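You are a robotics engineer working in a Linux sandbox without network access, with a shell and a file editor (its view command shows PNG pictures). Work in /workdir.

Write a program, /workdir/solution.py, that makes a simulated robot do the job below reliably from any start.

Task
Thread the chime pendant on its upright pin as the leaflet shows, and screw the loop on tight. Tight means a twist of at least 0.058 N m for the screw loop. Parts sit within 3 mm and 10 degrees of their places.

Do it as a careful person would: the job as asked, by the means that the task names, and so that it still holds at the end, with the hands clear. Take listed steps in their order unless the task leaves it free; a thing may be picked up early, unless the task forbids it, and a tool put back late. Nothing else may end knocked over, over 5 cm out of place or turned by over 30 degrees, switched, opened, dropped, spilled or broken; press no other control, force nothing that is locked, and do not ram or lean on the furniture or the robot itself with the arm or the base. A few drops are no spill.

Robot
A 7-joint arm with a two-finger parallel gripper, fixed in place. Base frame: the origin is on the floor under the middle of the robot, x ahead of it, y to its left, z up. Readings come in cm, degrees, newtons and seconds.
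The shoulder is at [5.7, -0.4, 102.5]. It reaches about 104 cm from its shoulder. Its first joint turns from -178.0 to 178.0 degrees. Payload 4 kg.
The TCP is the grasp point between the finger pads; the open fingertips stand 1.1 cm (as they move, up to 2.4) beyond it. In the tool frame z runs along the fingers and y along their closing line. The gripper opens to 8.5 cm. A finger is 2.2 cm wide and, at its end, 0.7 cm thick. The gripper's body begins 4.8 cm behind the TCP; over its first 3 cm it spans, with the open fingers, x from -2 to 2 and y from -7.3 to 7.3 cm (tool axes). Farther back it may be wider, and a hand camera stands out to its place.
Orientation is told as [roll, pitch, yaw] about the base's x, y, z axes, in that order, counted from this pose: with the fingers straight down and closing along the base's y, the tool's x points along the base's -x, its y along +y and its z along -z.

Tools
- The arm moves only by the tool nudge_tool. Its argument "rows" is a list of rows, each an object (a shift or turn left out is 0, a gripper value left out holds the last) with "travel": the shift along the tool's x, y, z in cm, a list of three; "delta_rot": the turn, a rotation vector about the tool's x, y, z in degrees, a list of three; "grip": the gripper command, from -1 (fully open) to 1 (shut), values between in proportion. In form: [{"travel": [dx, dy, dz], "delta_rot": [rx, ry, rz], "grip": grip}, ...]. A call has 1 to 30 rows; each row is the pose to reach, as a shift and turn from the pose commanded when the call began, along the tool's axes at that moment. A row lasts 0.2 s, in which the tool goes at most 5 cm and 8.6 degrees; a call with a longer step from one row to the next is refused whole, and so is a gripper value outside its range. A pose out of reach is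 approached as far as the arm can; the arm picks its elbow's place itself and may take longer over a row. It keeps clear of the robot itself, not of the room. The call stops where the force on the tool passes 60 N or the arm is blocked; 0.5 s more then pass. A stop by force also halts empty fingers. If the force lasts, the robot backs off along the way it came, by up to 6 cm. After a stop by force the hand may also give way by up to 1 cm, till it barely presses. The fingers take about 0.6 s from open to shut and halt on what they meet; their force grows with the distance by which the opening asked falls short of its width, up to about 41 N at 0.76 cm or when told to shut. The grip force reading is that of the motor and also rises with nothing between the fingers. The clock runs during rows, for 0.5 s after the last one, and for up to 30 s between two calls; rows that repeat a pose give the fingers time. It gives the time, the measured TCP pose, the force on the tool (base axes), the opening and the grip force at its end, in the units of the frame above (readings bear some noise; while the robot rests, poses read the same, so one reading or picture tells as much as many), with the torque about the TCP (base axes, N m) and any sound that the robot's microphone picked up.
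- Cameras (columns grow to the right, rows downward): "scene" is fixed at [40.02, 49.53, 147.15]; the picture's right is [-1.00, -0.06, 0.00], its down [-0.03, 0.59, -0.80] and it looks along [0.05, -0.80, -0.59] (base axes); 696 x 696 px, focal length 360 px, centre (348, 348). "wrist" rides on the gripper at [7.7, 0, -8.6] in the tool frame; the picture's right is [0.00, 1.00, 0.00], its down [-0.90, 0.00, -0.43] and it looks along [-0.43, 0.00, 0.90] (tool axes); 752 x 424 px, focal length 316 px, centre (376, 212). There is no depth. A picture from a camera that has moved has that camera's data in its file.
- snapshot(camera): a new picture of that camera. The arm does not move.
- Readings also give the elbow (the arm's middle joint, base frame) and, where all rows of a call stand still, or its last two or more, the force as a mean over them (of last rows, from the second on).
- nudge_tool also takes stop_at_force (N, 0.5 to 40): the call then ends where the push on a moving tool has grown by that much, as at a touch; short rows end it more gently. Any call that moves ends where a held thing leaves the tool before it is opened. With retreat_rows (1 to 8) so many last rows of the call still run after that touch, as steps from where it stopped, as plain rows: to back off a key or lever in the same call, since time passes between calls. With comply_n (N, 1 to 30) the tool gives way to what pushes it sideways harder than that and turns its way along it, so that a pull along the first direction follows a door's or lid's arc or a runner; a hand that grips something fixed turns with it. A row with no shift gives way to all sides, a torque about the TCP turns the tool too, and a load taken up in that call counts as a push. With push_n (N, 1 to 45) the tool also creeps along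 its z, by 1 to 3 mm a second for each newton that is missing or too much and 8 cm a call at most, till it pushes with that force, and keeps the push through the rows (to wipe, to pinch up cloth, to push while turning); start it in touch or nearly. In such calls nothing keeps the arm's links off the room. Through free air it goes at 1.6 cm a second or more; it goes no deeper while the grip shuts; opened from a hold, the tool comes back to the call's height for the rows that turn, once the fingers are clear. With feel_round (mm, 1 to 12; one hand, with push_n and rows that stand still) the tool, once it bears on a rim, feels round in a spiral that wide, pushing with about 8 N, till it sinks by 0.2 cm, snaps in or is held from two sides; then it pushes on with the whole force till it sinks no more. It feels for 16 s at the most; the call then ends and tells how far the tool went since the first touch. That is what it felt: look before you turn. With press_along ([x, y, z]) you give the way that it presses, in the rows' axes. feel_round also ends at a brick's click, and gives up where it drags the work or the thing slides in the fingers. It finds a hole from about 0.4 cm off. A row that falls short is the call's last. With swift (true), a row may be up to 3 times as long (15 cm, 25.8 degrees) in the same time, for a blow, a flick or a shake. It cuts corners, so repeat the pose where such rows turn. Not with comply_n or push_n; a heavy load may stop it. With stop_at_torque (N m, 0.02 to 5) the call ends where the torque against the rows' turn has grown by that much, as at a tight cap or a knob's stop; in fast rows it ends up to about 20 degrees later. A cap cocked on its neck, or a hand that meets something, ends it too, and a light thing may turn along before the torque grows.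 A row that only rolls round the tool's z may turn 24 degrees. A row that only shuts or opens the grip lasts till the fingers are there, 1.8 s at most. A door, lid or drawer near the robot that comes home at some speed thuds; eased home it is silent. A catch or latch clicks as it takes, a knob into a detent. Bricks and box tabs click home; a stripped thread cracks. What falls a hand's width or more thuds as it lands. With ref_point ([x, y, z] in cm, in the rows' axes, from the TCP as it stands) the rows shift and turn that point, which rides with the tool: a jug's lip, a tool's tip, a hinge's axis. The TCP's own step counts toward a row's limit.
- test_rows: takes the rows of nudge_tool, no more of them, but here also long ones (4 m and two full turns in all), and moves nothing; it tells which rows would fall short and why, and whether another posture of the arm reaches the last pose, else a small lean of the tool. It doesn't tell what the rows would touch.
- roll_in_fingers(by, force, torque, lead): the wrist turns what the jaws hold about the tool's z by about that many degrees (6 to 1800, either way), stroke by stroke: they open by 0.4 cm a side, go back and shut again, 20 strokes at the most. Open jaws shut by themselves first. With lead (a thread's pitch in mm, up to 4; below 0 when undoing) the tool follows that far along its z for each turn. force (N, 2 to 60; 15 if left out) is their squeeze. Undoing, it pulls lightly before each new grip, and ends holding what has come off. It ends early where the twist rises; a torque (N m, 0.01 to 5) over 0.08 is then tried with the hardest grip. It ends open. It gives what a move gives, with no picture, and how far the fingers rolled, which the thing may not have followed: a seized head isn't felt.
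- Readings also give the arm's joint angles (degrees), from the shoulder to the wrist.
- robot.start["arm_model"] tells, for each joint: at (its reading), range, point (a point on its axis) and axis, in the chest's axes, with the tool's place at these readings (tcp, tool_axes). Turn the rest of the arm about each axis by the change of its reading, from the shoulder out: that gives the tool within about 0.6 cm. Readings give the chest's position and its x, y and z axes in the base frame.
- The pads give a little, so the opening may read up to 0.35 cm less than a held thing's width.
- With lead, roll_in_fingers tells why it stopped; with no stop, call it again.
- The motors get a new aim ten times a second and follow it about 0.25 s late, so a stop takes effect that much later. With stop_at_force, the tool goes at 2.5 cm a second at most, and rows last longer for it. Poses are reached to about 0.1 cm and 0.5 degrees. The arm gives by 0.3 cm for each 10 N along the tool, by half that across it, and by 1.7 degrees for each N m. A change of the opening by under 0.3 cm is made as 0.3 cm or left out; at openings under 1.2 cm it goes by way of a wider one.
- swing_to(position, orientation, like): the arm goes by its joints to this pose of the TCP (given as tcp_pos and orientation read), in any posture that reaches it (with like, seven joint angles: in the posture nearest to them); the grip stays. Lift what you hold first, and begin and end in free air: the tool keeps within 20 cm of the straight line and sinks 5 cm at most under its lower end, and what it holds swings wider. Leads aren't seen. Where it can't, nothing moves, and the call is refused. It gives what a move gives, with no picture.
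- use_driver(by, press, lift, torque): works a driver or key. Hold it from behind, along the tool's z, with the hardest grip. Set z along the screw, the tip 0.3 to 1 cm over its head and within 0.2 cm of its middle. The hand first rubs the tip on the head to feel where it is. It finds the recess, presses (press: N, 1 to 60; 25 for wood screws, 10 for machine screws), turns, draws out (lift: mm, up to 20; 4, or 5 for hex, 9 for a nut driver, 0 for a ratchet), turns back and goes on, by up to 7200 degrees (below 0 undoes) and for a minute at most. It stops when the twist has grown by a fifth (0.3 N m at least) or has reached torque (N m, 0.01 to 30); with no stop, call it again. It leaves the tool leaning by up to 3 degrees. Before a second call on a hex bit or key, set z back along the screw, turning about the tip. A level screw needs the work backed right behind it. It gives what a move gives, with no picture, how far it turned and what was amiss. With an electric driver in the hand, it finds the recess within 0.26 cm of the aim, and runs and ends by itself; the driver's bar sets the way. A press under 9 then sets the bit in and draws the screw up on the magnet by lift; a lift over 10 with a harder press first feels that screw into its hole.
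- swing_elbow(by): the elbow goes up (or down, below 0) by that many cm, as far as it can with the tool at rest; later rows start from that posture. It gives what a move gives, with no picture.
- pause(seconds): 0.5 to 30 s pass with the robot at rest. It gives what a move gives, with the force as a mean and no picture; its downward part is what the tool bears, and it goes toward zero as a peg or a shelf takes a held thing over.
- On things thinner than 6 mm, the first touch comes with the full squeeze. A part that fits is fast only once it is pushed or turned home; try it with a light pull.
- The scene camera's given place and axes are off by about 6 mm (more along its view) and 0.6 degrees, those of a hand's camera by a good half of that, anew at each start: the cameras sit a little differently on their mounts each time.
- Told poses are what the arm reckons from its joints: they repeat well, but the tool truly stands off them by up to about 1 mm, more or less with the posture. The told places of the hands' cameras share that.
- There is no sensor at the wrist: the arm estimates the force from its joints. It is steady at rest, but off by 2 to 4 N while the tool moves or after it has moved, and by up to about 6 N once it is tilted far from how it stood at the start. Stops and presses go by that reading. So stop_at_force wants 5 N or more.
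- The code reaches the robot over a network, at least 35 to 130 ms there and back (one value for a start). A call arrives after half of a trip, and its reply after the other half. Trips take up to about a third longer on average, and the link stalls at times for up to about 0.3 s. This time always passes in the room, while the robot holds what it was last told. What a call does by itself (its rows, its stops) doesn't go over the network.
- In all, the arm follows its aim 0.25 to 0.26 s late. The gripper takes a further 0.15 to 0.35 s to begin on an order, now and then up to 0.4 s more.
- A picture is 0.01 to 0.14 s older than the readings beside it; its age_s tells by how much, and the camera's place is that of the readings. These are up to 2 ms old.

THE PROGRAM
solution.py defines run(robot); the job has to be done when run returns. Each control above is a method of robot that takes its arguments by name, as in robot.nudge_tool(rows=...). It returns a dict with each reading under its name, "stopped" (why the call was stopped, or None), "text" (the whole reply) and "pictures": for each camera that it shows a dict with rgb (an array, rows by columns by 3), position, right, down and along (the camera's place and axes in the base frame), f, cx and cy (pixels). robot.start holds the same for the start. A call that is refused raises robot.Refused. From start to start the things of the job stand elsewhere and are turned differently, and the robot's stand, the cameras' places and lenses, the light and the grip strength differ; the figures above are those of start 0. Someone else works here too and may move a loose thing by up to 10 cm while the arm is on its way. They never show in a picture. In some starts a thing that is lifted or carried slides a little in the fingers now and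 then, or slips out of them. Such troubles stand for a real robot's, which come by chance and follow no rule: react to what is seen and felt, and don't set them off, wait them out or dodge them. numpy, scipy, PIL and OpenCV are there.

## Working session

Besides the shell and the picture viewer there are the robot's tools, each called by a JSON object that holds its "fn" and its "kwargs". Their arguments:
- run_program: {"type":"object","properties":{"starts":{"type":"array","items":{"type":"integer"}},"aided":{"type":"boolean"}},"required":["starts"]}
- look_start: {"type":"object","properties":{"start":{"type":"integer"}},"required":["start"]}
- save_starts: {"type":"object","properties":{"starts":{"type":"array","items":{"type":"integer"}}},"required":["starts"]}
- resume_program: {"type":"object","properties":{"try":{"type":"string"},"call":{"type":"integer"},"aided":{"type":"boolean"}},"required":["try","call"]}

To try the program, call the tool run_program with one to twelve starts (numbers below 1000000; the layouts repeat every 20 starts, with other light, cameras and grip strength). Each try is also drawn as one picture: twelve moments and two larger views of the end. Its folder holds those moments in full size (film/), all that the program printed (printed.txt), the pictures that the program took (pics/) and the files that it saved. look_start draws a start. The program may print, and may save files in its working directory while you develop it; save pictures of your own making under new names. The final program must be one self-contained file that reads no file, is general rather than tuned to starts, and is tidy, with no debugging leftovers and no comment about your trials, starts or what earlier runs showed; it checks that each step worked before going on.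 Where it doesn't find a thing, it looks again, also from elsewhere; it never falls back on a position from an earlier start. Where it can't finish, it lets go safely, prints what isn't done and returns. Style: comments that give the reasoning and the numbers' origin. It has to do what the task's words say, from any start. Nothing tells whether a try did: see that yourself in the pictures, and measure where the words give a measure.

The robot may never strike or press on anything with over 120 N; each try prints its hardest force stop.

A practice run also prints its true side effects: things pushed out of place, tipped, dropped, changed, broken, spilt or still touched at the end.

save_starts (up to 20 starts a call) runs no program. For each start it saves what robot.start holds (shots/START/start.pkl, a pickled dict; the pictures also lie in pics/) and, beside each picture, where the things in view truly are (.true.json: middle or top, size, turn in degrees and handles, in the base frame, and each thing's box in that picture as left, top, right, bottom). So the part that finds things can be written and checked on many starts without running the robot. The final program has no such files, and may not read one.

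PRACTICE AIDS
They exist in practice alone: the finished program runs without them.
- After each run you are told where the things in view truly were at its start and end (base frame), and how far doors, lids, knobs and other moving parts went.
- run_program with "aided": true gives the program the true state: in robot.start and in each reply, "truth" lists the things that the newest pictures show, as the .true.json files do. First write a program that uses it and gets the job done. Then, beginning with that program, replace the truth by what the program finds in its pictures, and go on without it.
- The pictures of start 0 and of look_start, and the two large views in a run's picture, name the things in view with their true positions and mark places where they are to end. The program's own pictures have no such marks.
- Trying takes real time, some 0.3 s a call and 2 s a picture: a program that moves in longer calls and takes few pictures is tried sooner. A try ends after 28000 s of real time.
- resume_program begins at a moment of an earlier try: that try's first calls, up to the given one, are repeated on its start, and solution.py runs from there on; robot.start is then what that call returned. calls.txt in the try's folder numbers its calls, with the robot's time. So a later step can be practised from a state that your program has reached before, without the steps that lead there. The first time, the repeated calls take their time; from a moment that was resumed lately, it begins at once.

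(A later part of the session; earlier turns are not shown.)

View /workdir/view/z.png

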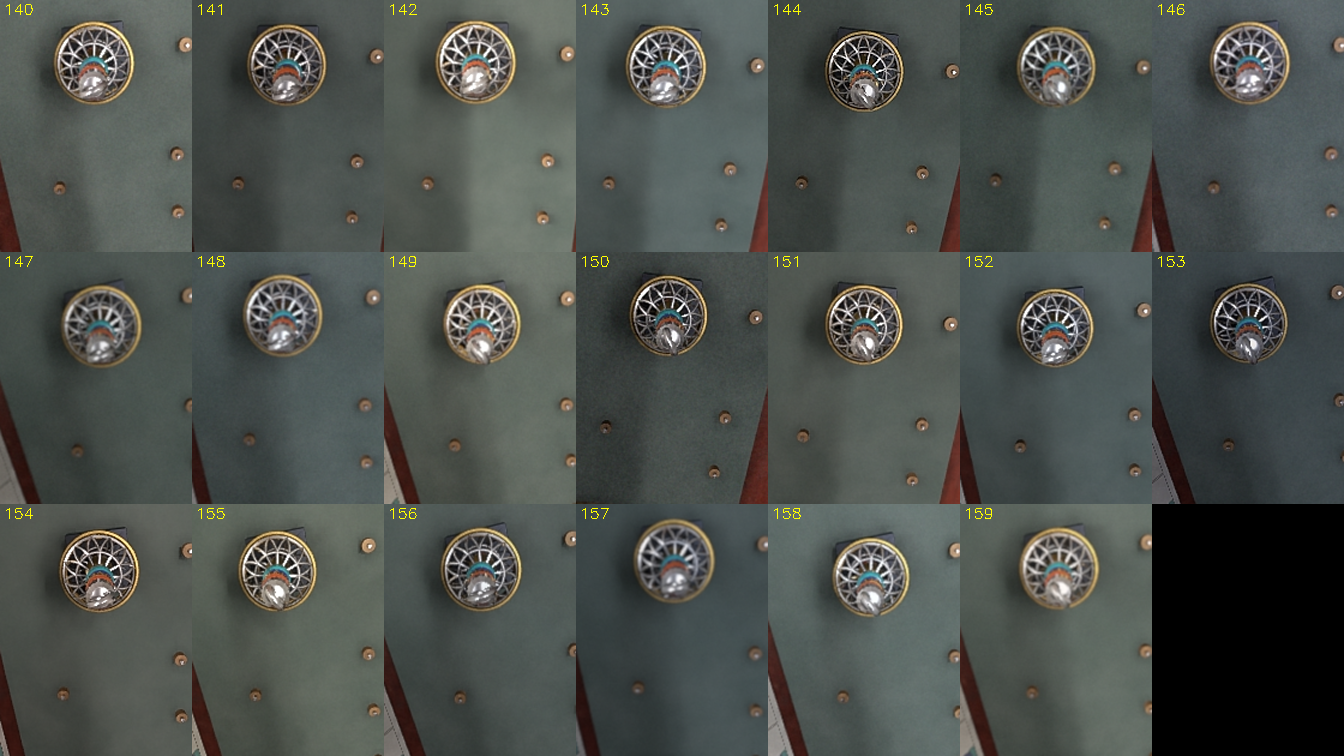

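{"fn": "run_program", "kwargs": {"starts": [138,160,161,162,163,164,165,166,167,168,169]}}

```text
start 138: the program ran to its end; ended at 764 s after 404 calls; force stops 0; side effects: none; picture: runs/058_start138/film.png
truly, at the start (base frame, cm): carnelian bead middle [55.0, -2.0, 92.3], turned -90.0 degrees; fluted spacer middle [55.0, -18.0, 92.1], turned -90.0 degrees; pierced dome middle [64.5, 0.0, 92.6], turned -90.0 degrees; chime ball middle [55.0, 8.5, 92.6], turned -90.0 degrees; gilt band middle [64.5, 8.5, 92.3], turned -90.0 degrees; pierced dome middle [64.5, -20.0, 92.6], turned -90.0 degrees; lapis bead middle [55.0, 3.2, 92.3], turned -90.0 degrees; fluted spacer middle [55.0, -28.5, 92.1], turned -90.0 degrees; screw loop middle [54.3, -10.0, 93.0], turned -90.0 degrees; pendant pin middle [60.5, -10.0, 96.8], turned -90.0 degrees; bead board middle [60.5, -10.0, 91.4], turned -90.0 degrees
truly, at the end (base frame, cm): carnelian bead middle [60.5, -10.0, 93.6], turned -20.0 degrees; fluted spacer middle [60.6, -10.0, 94.3], turned -11.0 degrees; pierced dome middle [60.5, -10.0, 95.3], turned -31.0 degrees; chime ball middle [60.5, -10.0, 95.7], turned -43.0 degrees; gilt band middle [60.5, -10.0, 96.2], turned -39.0 degrees; pierced dome middle [60.5, -10.0, 97.0], turned -13.0 degrees; fluted spacer middle [60.5, -10.0, 98.0], turned -3.0 degrees; turquoise bead middle [60.5, -10.0, 98.8], turned -4.0 degrees; lapis bead middle [60.5, -10.0, 99.7], turned -43.0 degrees; fluted spacer middle [60.5, -10.0, 100.4], turned -12.0 degrees; carnelian bead middle [60.5, -10.0, 101.1], turned -18.0 degrees; screw loop middle [60.5, -10.0, 102.7], turned 28.0 degrees; bead board middle [60.5, -10.0, 91.4], turned -90.0 degrees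; pendant leaflet middle [79.5, -9.2, 102.0], turned -90.0 degrees; binding wire spool middle [81.0, -32.5, 92.5], turned -90.0 degrees; medium doming die middle [81.0, 17.0, 92.6], turned -90.0 degrees
truly, parts that move: spark button slides from 0 (shut) to 5 (open) mm: -0 at the start, -0 to -0 on the way, -0 at the end; gas knob turns from 0 (shut) to 90 (open) degrees: 0 at the start, 0 to 0 on the way, 0 at the end
The pendant is threaded and its loop is tight.

start 160: the program ran to its end; ended at 715 s after 390 calls; force stops 0; side effects: none; picture: runs/058_start160/film.png
truly, at the start (base frame, cm): carnelian bead middle [50.0, 3.0, 92.3], turned -90.0 degrees; fluted spacer middle [50.0, -13.0, 92.1], turned -90.0 degrees; pierced dome middle [59.5, 5.0, 92.6], turned -90.0 degrees; chime ball middle [50.0, 13.5, 92.6], turned -90.0 degrees; gilt band middle [59.5, 13.5, 92.3], turned -90.0 degrees; pierced dome middle [59.5, -15.0, 92.6], turned -90.0 degrees; fluted spacer middle [50.0, -18.2, 92.1], turned -90.0 degrees; turquoise bead middle [55.9, -23.5, 92.4], turned -90.0 degrees; lapis bead middle [50.0, 8.2, 92.3], turned -90.0 degrees; fluted spacer middle [50.0, -23.5, 92.1], turned -90.0 degrees; carnelian bead middle [61.7, -23.5, 92.3], turned -90.0 degrees; screw loop middle [49.3, -5.0, 93.0], turned -90.0 degrees; pendant pin middle [55.5, -5.0, 96.8], turned -90.0 degrees; bead board middle [55.5, -5.0, 91.4], turned -90.0 degrees; binding wire spool middle [76.0, -27.5, 92.5], turned -90.0 degrees; silver ring middle [73.5, -38.7, 90.6], turned -90.0 degrees
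truly, at the end (base frame, cm): fluted spacer middle [55.5, -5.0, 94.3], turned -14.0 degrees; pierced dome middle [55.4, -5.0, 95.3], turned -31.0 degrees; chime ball middle [55.5, -5.0, 95.7], turned -41.0 degrees; gilt band middle [55.5, -5.0, 96.2], turned -41.0 degrees; pierced dome middle [55.5, -5.1, 97.0], turned -13.0 degrees; fluted spacer middle [55.5, -5.1, 98.0], turned -1.0 degrees; turquoise bead middle [55.5, -5.1, 98.8], turned -2.0 degrees; lapis bead middle [55.5, -5.1, 99.7], turned -51.0 degrees; fluted spacer middle [55.5, -5.1, 100.4], turned -8.0 degrees; carnelian bead middle [55.5, -5.1, 101.1], turned -18.0 degrees; screw loop middle [55.5, -5.0, 102.7], turned 110.0 degrees; bead board middle [55.5, -5.0, 91.4], turned -90.0 degrees; pendant leaflet middle [75.3, -3.1, 102.0], turned -89.0 degrees; medium doming die middle [76.0, 22.0, 92.6], turned -90.0 degrees; parts dish middle [75.5, -38.0, 90.9], turned -90.0 degrees; blued steel bar middle [93.6, 5.8, 90.7], turned 89.0 degrees
truly, parts that move: sweeps drawer slides from 0 (shut) to 260 (open) mm: 0 at the start, 0 to 0 on the way, 0 at the end
The pendant is threaded and its loop is tight.

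start 161: the program ran to its end; ended at 736 s after 406 calls; force stops 0; side effects: none; picture: runs/058_start161/film.png
truly, at the start (base frame, cm): carnelian bead middle [50.0, 8.0, 92.3], turned -90.0 degrees; fluted spacer middle [50.0, -8.0, 92.1], turned -90.0 degrees; pierced dome middle [59.5, 10.0, 92.6], turned -90.0 degrees; chime ball middle [50.0, 18.5, 92.6], turned -90.0 degrees; gilt band middle [59.5, 18.5, 92.3], turned -90.0 degrees; pierced dome middle [59.5, -10.0, 92.6], turned -90.0 degrees; fluted spacer middle [50.0, -13.2, 92.1], turned -90.0 degrees; turquoise bead middle [55.9, -18.5, 92.4], turned -90.0 degrees; lapis bead middle [50.0, 13.2, 92.3], turned -90.0 degrees; fluted spacer middle [50.0, -18.5, 92.1], turned -90.0 degrees; carnelian bead middle [61.7, -18.5, 92.3], turned -90.0 degrees; screw loop middle [49.3, 0.0, 93.0], turned -90.0 degrees; pendant pin middle [55.5, 0.0, 96.8], turned -90.0 degrees; bead board middle [55.5, 0.0, 91.4], turned -90.0 degrees; pendant leaflet middle [74.5, 0.8, 102.0], turned -90.0 degrees; binding wire spool middle [76.0, -22.5, 92.5], turned -90.0 degrees
truly, at the end (base frame, cm): carnelian bead middle [55.5, -0.1, 93.6], turned -39.0 degrees; fluted spacer middle [55.5, 0.0, 94.3], turned -12.0 degrees; pierced dome middle [55.5, 0.0, 95.3], turned -32.0 degrees; chime ball middle [55.5, 0.0, 95.7], turned -44.0 degrees; gilt band middle [55.6, 0.0, 96.2], turned -40.0 degrees; pierced dome middle [55.6, 0.0, 97.0], turned -10.0 degrees; fluted spacer middle [55.5, -0.1, 100.4], turned -19.0 degrees; turquoise bead middle [55.5, -0.1, 98.8], turned -6.0 degrees; lapis bead middle [55.5, -0.1, 99.7], turned -46.0 degrees; fluted spacer middle [55.5, 0.0, 98.0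], turned 0.0 degrees; carnelian bead middle [55.5, -0.1, 101.1], turned -21.0 degrees; screw loop middle [55.5, 0.0, 102.7], turned 51.0 degrees; bead board middle [55.5, 0.0, 91.4], turned -90.0 degrees; pendant leaflet middle [74.5, 0.8, 102.0], turned -90.0 degrees; medium doming die middle [76.0, 27.0, 92.6], turned -90.0 degrees; blued steel bar middle [93.6, 10.8, 90.7], turned 89.0 degrees
truly, parts that move: sweeps drawer slides from 0 (shut) to 260 (open) mm: 0 at the start, 0 to 0 on the way, 0 at the end
The pendant is threaded and its loop is tight.

start 162: the program ran to its end; ended at 731 s after 406 calls; force stops 0; side effects: none; picture: runs/058_start162/film.png
truly, at the start (base frame, cm): carnelian bead middle [55.0, 8.0, 92.3], turned -90.0 degrees; pierced dome middle [64.5, 10.0, 92.6], turned -90.0 degrees; chime ball middle [55.0, 18.5, 92.6], turned -90.0 degrees; gilt band middle [64.5, 18.5, 92.3], turned -90.0 degrees; pierced dome middle [64.5, -10.0, 92.6], turned -90.0 degrees; lapis bead middle [55.0, 13.2, 92.3], turned -90.0 degrees; fluted spacer middle [55.0, -18.5, 92.1], turned -90.0 degrees; screw loop middle [54.3, 0.0, 93.0], turned -90.0 degrees; pendant pin middle [60.5, 0.0, 96.8], turned -90.0 degrees; bead board middle [60.5, 0.0, 91.4], turned -90.0 degrees
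truly, at the end (base frame, cm): carnelian bead middle [60.5, -0.1, 93.6], turned -40.0 degrees; fluted spacer middle [60.4, 0.0, 94.3], turned -14.0 degrees; pierced dome middle [60.5, 0.0, 95.3], turned -28.0 degrees; chime ball middle [60.5, 0.0, 95.7], turned -28.0 degrees; gilt band middle [60.5, 0.0, 96.2], turned -39.0 degrees; pierced dome middle [60.5, 0.0, 97.0], turned -10.0 degrees; fluted spacer middle [60.5, 0.0, 98.0], turned -10.0 degrees; turquoise bead middle [60.5, 0.0, 98.8], turned -7.0 degrees; lapis bead middle [60.5, 0.0, 99.7], turned -41.0 degrees; fluted spacer middle [60.5, 0.0, 100.4], turned -7.0 degrees; carnelian bead middle [60.5, 0.0, 101.1], turned -18.0 degrees; screw loop middle [60.5, 0.0, 102.7], turned 119.0 degrees; bead board middle [60.5, 0.0, 91.4], turned -90.0 degrees; pendant leaflet middle [79.5, 1.4, 102.0], turned -90.0 degrees; binding wire spool middle [81.0, -22.5, 92.5], turned -90.0 degrees; medium doming die middle [81.0, 27.0, 92.6], turned -90.0 degrees
truly, parts that move: sweeps drawer slides from 0 (shut) to 260 (open) mm: 0 at the start, 0 to 0 on the way, 0 at the end; gas knob turns from 0 (shut) to 90 (open) degrees: 0 at the start, 0 to 0 on the way, 0 at the end
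The pendant is threaded and its loop is tight.

start 163: the program ran to its end; ended at 738 s after 413 calls; force stops 0; side effects: none; picture: runs/058_start163/film.png
truly, at the start (base frame, cm): fluted spacer middle [60.0, -3.0, 92.1], turned -90.0 degrees; pierced dome middle [69.5, 15.0, 92.6], turned -90.0 degrees; chime ball middle [60.0, 23.5, 92.6], turned -90.0 degrees; gilt band middle [69.5, 23.5, 92.3], turned -90.0 degrees; pierced dome middle [69.5, -5.0, 92.6], turned -90.0 degrees; fluted spacer middle [60.0, -8.2, 92.1], turned -90.0 degrees; turquoise bead middle [65.9, -13.5, 92.4], turned -90.0 degrees; fluted spacer middle [60.0, -13.5, 92.1], turned -90.0 degrees; carnelian bead middle [71.7, -13.5, 92.3], turned -90.0 degrees; screw loop middle [59.3, 5.0, 93.0], turned -90.0 degrees; pendant pin middle [65.5, 5.0, 96.8], turned -90.0 degrees; bead board middle [65.5, 5.0, 91.4], turned -90.0 degrees
truly, at the end (base frame, cm): fluted spacer middle [65.5, 5.0, 98.0], turned -9.0 degrees; pierced dome middle [65.5, 5.0, 95.3], turned -31.0 degrees; chime ball middle [65.4, 5.0, 95.7], turned -38.0 degrees; gilt band middle [65.5, 5.0, 96.2], turned -36.0 degrees; pierced dome middle [65.5, 5.0, 97.0], turned -13.0 degrees; fluted spacer middle [65.5, 5.0, 94.3], turned -8.0 degrees; turquoise bead middle [65.5, 5.0, 98.8], turned -10.0 degrees; lapis bead middle [65.5, 5.0, 99.7], turned -37.0 degrees; fluted spacer middle [65.5, 5.0, 100.4], turned -16.0 degrees; carnelian bead middle [65.5, 5.0, 101.1], turned -18.0 degrees; screw loop middle [65.5, 5.0, 102.7], turned 59.0 degrees; bead board middle [65.5, 5.0, 91.4], turned -90.0 degrees; pendant leaflet middle [84.5, 5.8, 102.0], turned -90.0 degrees; medium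 doming die middle [86.0, 32.0, 92.6], turned -90.0 degrees; blued steel bar middle [103.6, 15.8, 90.7], turned 89.0 degrees
truly, parts that move: sweeps drawer slides from 0 (shut) to 260 (open) mm: 0 at the start, 0 to 0 on the way, 0 at the end
The pendant is threaded and its loop is tight.

start 164: the program ran to its end; ended at 727 s after 406 calls; force stops 0; side effects: none; picture: runs/058_start164/film.png
truly, at the start (base frame, cm): carnelian bead middle [45.0, 13.0, 92.3], turned -90.0 degrees; fluted spacer middle [45.0, -3.0, 92.1], turned -90.0 degrees; pierced dome middle [54.5, 15.0, 92.6], turned -90.0 degrees; chime ball middle [45.0, 23.5, 92.6], turned -90.0 degrees; gilt band middle [54.5, 23.5, 92.3], turned -90.0 degrees; pierced dome middle [54.5, -5.0, 92.6], turned -90.0 degrees; fluted spacer middle [45.0, -8.2, 92.1], turned -90.0 degrees; turquoise bead middle [50.9, -13.5, 92.4], turned -90.0 degrees; lapis bead middle [45.0, 18.2, 92.3], turned -90.0 degrees; fluted spacer middle [45.0, -13.5, 92.1], turned -90.0 degrees; carnelian bead middle [56.7, -13.5, 92.3], turned -90.0 degrees; screw loop middle [44.3, 5.0, 93.0], turned -90.0 degrees; pendant pin middle [50.5, 5.0, 96.8], turned -90.0 degrees; bead board middle [50.5, 5.0, 91.4], turned -90.0 degrees; binding wire spool middle [71.0, -17.5, 92.5], turned -90.0 degrees; silver ring middle [68.5, -28.7, 90.6], turned -90.0 degrees
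truly, at the end (base frame, cm): fluted spacer middle [50.5, 5.0, 100.4], turned -19.0 degrees; pierced dome middle [50.5, 5.0, 95.3], turned -31.0 degrees; chime ball middle [50.5, 5.0, 95.7], turned -51.0 degrees; gilt band middle [50.5, 5.1, 96.2], turned -40.0 degrees; pierced dome middle [50.5, 5.0, 97.0], turned -11.0 degrees; fluted spacer middle [50.5, 5.0, 98.0], turned -7.0 degrees; turquoise bead middle [50.5, 5.0, 98.8], turned -4.0 degrees; lapis bead middle [50.5, 5.0, 99.7], turned -48.0 degrees; fluted spacer middle [50.5, 5.0, 94.3], turned 2.0 degrees; carnelian bead middle [50.5, 5.0, 101.1], turned -16.0 degrees; screw loop middle [50.5, 5.0, 102.7], turned 41.0 degrees; bead board middle [50.5, 5.0, 91.4], turned -90.0 degrees; pendant leaflet middle [69.5, 5.8, 102.0], turned -90.0 degrees; binding wire spool middle [71.0, -17.5, 92.5], turned -90.0 degrees; medium doming die middle [71.0, 32.0, 92.6], turned -90.0 degrees; parts dish middle [70.5, -28.0, 90.9], turned -90.0 degrees
The pendant is threaded and its loop is tight.

start 165: the program ran to its end; ended at 716 s after 390 calls; force stops 0; side effects: none; picture: runs/058_start165/film.png
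truly, at the start (base frame, cm): carnelian bead middle [50.0, 13.0, 92.3], turned -90.0 degrees; fluted spacer middle [50.0, -3.0, 92.1], turned -90.0 degrees; pierced dome middle [59.5, 15.0, 92.6], turned -90.0 degrees; chime ball middle [50.0, 23.5, 92.6], turned -90.0 degrees; gilt band middle [59.5, 23.5, 92.3], turned -90.0 degrees; pierced dome middle [59.5, -5.0, 92.6], turned -90.0 degrees; fluted spacer middle [50.0, -8.2, 92.1], turned -90.0 degrees; turquoise bead middle [55.9, -13.5, 92.4], turned -90.0 degrees; lapis bead middle [50.0, 18.2, 92.3], turned -90.0 degrees; fluted spacer middle [50.0, -13.5, 92.1], turned -90.0 degrees; carnelian bead middle [61.7, -13.5, 92.3], turned -90.0 degrees; screw loop middle [49.3, 5.0, 93.0], turned -90.0 degrees; pendant pin middle [55.5, 5.0, 96.8], turned -90.0 degrees; bead board middle [55.5, 5.0, 91.4], turned -90.0 degrees
truly, at the end (base frame, cm): carnelian bead middle [55.5, 4.9, 93.6], turned -26.0 degrees; fluted spacer middle [55.5, 5.0, 100.4], turned -20.0 degrees; pierced dome middle [55.5, 5.0, 95.3], turned -31.0 degrees; chime ball middle [55.5, 5.0, 95.7], turned -45.0 degrees; gilt band middle [55.6, 5.0, 96.2], turned -38.0 degrees; pierced dome middle [55.5, 5.0, 97.0], turned -10.0 degrees; fluted spacer middle [55.5, 5.0, 94.3], turned -2.0 degrees; turquoise bead middle [55.5, 5.0, 98.8], turned -7.0 degrees; lapis bead middle [55.6, 5.0, 99.7], turned -44.0 degrees; fluted spacer middle [55.5, 5.0, 98.0], turned -3.0 degrees; carnelian bead middle [55.5, 5.0, 101.1], turned -19.0 degrees; screw loop middle [55.5, 5.0, 102.7], turned 35.0 degrees; bead board middle [55.5, 5.0, 91.4], turned -90.0 degrees; pendant leaflet middle [74.5, 5.8, 102.0], turned -90.0 degrees; medium doming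 die middle [76.0, 32.0, 92.6], turned -90.0 degrees; hand file middle [83.0, -27.5, 91.1], turned -86.0 degrees
truly, parts that move: sweeps drawer slides from 0 (shut) to 260 (open) mm: 0 at the start, 0 to 0 on the way, 0 at the end
The pendant is threaded and its loop is tight.

start 166: the program ran to its end; ended at 772 s after 434 calls; force stops 0; side effects: none; picture: runs/058_start166/film.png
truly, at the start (base frame, cm): carnelian bead middle [50.0, 3.0, 92.3], turned -90.0 degrees; fluted spacer middle [50.0, -13.0, 92.1], turned -90.0 degrees; pierced dome middle [59.5, 5.0, 92.6], turned -90.0 degrees; chime ball middle [50.0, 13.5, 92.6], turned -90.0 degrees; gilt band middle [59.5, 13.5, 92.3], turned -90.0 degrees; pierced dome middle [59.5, -15.0, 92.6], turned -90.0 degrees; fluted spacer middle [50.0, -18.2, 92.1], turned -90.0 degrees; turquoise bead middle [55.9, -23.5, 92.4], turned -90.0 degrees; lapis bead middle [50.0, 8.2, 92.3], turned -90.0 degrees; fluted spacer middle [50.0, -23.5, 92.1], turned -90.0 degrees; carnelian bead middle [61.7, -23.5, 92.3], turned -90.0 degrees; screw loop middle [49.3, -5.0, 93.0], turned -90.0 degrees; pendant pin middle [55.5, -5.0, 96.8], turned -90.0 degrees; bead board middle [55.5, -5.0, 91.4], turned -90.0 degrees; pendant leaflet middle [74.5, -4.2, 102.0], turned -90.0 degrees; binding wire spool middle [76.0, -27.5, 92.5], turned -90.0 degrees
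truly, at the end (base frame, cm): fluted spacer middle [55.5, -5.0, 94.3], turned -15.0 degrees; pierced dome middle [55.5, -5.0, 95.3], turned -30.0 degrees; chime ball middle [55.4, -5.0, 95.7], turned -43.0 degrees; gilt band middle [55.5, -5.0, 96.2], turned -140.0 degrees; pierced dome middle [55.5, -5.0, 97.0], turned -11.0 degrees; fluted spacer middle [55.5, -5.0, 98.0], turned -1.0 degrees; turquoise bead middle [55.5, -5.0, 98.8], turned 0.0 degrees; lapis bead middle [55.5, -5.0, 99.7], turned -44.0 degrees; fluted spacer middle [55.4, -5.0, 100.4], turned -6.0 degrees; carnelian bead middle [55.5, -5.0, 101.1], turned -9.0 degrees; screw loop middle [55.5, -5.0, 102.7], turned 136.0 degrees; bead board middle [55.5, -5.0, 91.4], turned -90.0 degrees; pendant leaflet middle [74.5, -4.2, 102.0], turned -90.0 degrees; medium doming die middle [76.0, 22.0, 92.6], turned -90.0 degrees; parts dish middle [75.5, -38.0, 90.9], turned -90.0 degrees; blued steel bar middle [93.6, 5.9, 90.7], turned 89.0 degrees
Step 5, gilt band: it slipped out of the fingers.
The pendant is threaded and its loop is tight.

start 167: the program ran to its end; ended at 707 s after 392 calls; force stops 0; side effects: none; picture: runs/058_start167/film.png
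truly, at the start (base frame, cm): carnelian bead middle [45.0, -2.0, 92.3], turned -90.0 degrees; fluted spacer middle [45.0, -18.0, 92.1], turned -90.0 degrees; pierced dome middle [54.5, 0.0, 92.6], turned -90.0 degrees; chime ball middle [45.0, 8.5, 92.6], turned -90.0 degrees; gilt band middle [54.5, 8.5, 92.3], turned -90.0 degrees; pierced dome middle [54.5, -20.0, 92.6], turned -90.0 degrees; fluted spacer middle [45.0, -23.2, 92.1], turned -90.0 degrees; turquoise bead middle [50.9, -28.5, 92.4], turned -90.0 degrees; lapis bead middle [45.0, 3.2, 92.3], turned -90.0 degrees; fluted spacer middle [45.0, -28.5, 92.1], turned -90.0 degrees; carnelian bead middle [56.7, -28.5, 92.3], turned -90.0 degrees; pendant pin middle [50.5, -10.0, 96.8], turned -90.0 degrees; bead board middle [50.5, -10.0, 91.4], turned -90.0 degrees
truly, at the end (base frame, cm): fluted spacer middle [50.5, -10.1, 94.3], turned -1.0 degrees; pierced dome middle [50.5, -10.0, 95.3], turned -39.0 degrees; chime ball middle [50.5, -10.0, 95.7], turned -47.0 degrees; gilt band middle [50.6, -10.0, 96.2], turned -44.0 degrees; pierced dome middle [50.5, -10.0, 97.0], turned -11.0 degrees; fluted spacer middle [50.5, -10.0, 98.0], turned -5.0 degrees; turquoise bead middle [50.5, -10.0, 98.8], turned -5.0 degrees; lapis bead middle [50.5, -10.0, 99.7], turned -46.0 degrees; fluted spacer middle [50.5, -10.0, 100.4], turned -11.0 degrees; carnelian bead middle [50.5, -10.0, 101.1], turned -15.0 degrees; screw loop middle [50.5, -10.0, 102.7], turned 47.0 degrees; bead board middle [50.5, -10.0, 91.4], turned -90.0 degrees; pendant leaflet middle [69.5, -9.2, 102.0], turned -90.0 degrees; binding wire spool middle [71.0, -32.5, 92.5], turned -90.0 degrees; medium doming die middle [71.0, 17.0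, 92.6], turned -90.0 degrees; hand file middle [78.0, -42.5, 91.1], turned -86.0 degrees
truly, parts that move: chain-nose pliers handle turns from 0 (shut) to 28 (open) degrees: 0 at the start, 0 to 0 on the way, 0 at the end
The pendant is threaded and its loop is tight.

start 168: the program ran to its end; ended at 730 s after 397 calls; force stops 0; side effects: none; picture: runs/058_start168/film.png
truly, at the start (base frame, cm): carnelian bead middle [45.0, 3.0, 92.3], turned -90.0 degrees; fluted spacer middle [45.0, -13.0, 92.1], turned -90.0 degrees; pierced dome middle [54.5, 5.0, 92.6], turned -90.0 degrees; chime ball middle [45.0, 13.5, 92.6], turned -90.0 degrees; gilt band middle [54.5, 13.5, 92.3], turned -90.0 degrees; pierced dome middle [54.5, -15.0, 92.6], turned -90.0 degrees; fluted spacer middle [45.0, -18.2, 92.1], turned -90.0 degrees; turquoise bead middle [50.9, -23.5, 92.4], turned -90.0 degrees; lapis bead middle [45.0, 8.2, 92.3], turned -90.0 degrees; fluted spacer middle [45.0, -23.5, 92.1], turned -90.0 degrees; carnelian bead middle [56.7, -23.5, 92.3], turned -90.0 degrees; screw loop middle [44.3, -5.0, 93.0], turned -90.0 degrees; pendant pin middle [50.5, -5.0, 96.8], turned -90.0 degrees; bead board middle [50.5, -5.0, 91.4], turned -90.0 degrees; medium doming die middle [71.0, 22.0, 92.6], turned -90.0 degrees; pendant leaflet middle [69.5, -4.2, 102.0], turned -90.0 degrees
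truly, at the end (base frame, cm): fluted spacer middle [50.5, -5.1, 94.3], turned -11.0 degrees; pierced dome middle [50.5, -5.0, 95.3], turned -32.0 degrees; chime ball middle [50.6, -5.0, 95.7], turned -44.0 degrees; gilt band middle [50.6, -5.0, 96.2], turned -43.0 degrees; pierced dome middle [50.5, -5.0, 97.0], turned -12.0 degrees; fluted spacer middle [50.5, -5.1, 100.4], turned -12.0 degrees; turquoise bead middle [50.5, -5.0, 98.8], turned -4.0 degrees; lapis bead middle [50.5, -5.1, 99.7], turned -50.0 degrees; fluted spacer middle [50.5, -5.0, 98.0], turned 0.0 degrees; carnelian bead middle [50.5, -5.0, 101.1], turned -15.0 degrees; screw loop middle [50.5, -5.0, 102.7], turned 89.0 degrees; bead board middle [50.5, -5.0, 91.4], turned -90.0 degrees; pendant leaflet middle [69.5, -4.2, 102.0], turned -90.0 degrees; binding wire spool middle [71.0, -27.5, 92.5], turned -90.0 degrees; hand file middle [78.0, -37.5, 91.1], turned -86.0 degrees; parts dish middle [70.5, -38.0, 90.9], turned -90.0 degrees
truly, parts that move: spark button slides from 0 (shut) to 5 (open) mm: -0 at the start, -0 to -0 on the way, -0 at the end; gas knob turns from 0 (shut) to 90 (open) degrees: 0 at the start, 0 to 0 on the way, 0 at the end; sweeps drawer slides from 0 (shut) to 260 (open) mm: 0 at the start, 0 to 0 on the way, 0 at the end
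The pendant is threaded and its loop is tight.

start 169: the program ran to its end; ended at 767 s after 458 calls; force stops 0; side effects: none; picture: runs/058_start169/film.png
truly, at the start (base frame, cm): carnelian bead middle [55.0, -2.0, 92.3], turned -90.0 degrees; fluted spacer middle [55.0, -18.0, 92.1], turned -90.0 degrees; pierced dome middle [64.5, 0.0, 92.6], turned -90.0 degrees; chime ball middle [55.0, 8.5, 92.6], turned -90.0 degrees; gilt band middle [64.5, 8.5, 92.3], turned -90.0 degrees; pierced dome middle [64.5, -20.0, 92.6], turned -90.0 degrees; fluted spacer middle [55.0, -23.2, 92.1], turned -90.0 degrees; turquoise bead middle [60.9, -28.5, 92.4], turned -90.0 degrees; fluted spacer middle [55.0, -28.5, 92.1], turned -90.0 degrees; carnelian bead middle [66.7, -28.5, 92.3], turned -90.0 degrees; screw loop middle [54.3, -10.0, 93.0], turned -90.0 degrees; pendant pin middle [60.5, -10.0, 96.8], turned -90.0 degrees; bead board middle [60.5, -10.0, 91.4], turned -90.0 degrees
truly, at the end (base frame, cm): fluted spacer middle [60.5, -10.1, 94.3], turned -10.0 degrees; pierced dome middle [60.5, -10.0, 95.3], turned -31.0 degrees; chime ball middle [60.5, -10.0, 95.7], turned -44.0 degrees; gilt band middle [60.5, -10.0, 96.2], turned -38.0 degrees; pierced dome middle [60.5, -10.0, 97.0], turned -10.0 degrees; fluted spacer middle [60.5, -10.0, 98.0], turned -2.0 degrees; turquoise bead middle [60.5, -10.0, 98.8], turned -2.0 degrees; lapis bead middle [60.5, -10.0, 99.7], turned -40.0 degrees; fluted spacer middle [60.5, -10.0, 100.4], turned -7.0 degrees; carnelian bead middle [60.5, -10.0, 101.1], turned -15.0 degrees; screw loop middle [60.5, -10.0, 102.7], turned 49.0 degrees; bead board middle [60.5, -10.0, 91.4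], turned -90.0 degrees; pendant leaflet middle [79.5, -9.2, 102.0], turned -90.0 degrees; medium doming die middle [81.0, 17.0, 92.6], turned -90.0 degrees; parts dish middle [80.5, -43.0, 90.9], turned -90.0 degrees; blued steel bar middle [98.6, 0.8, 90.7], turned 89.0 degrees
The pendant is threaded and its loop is tight.
```

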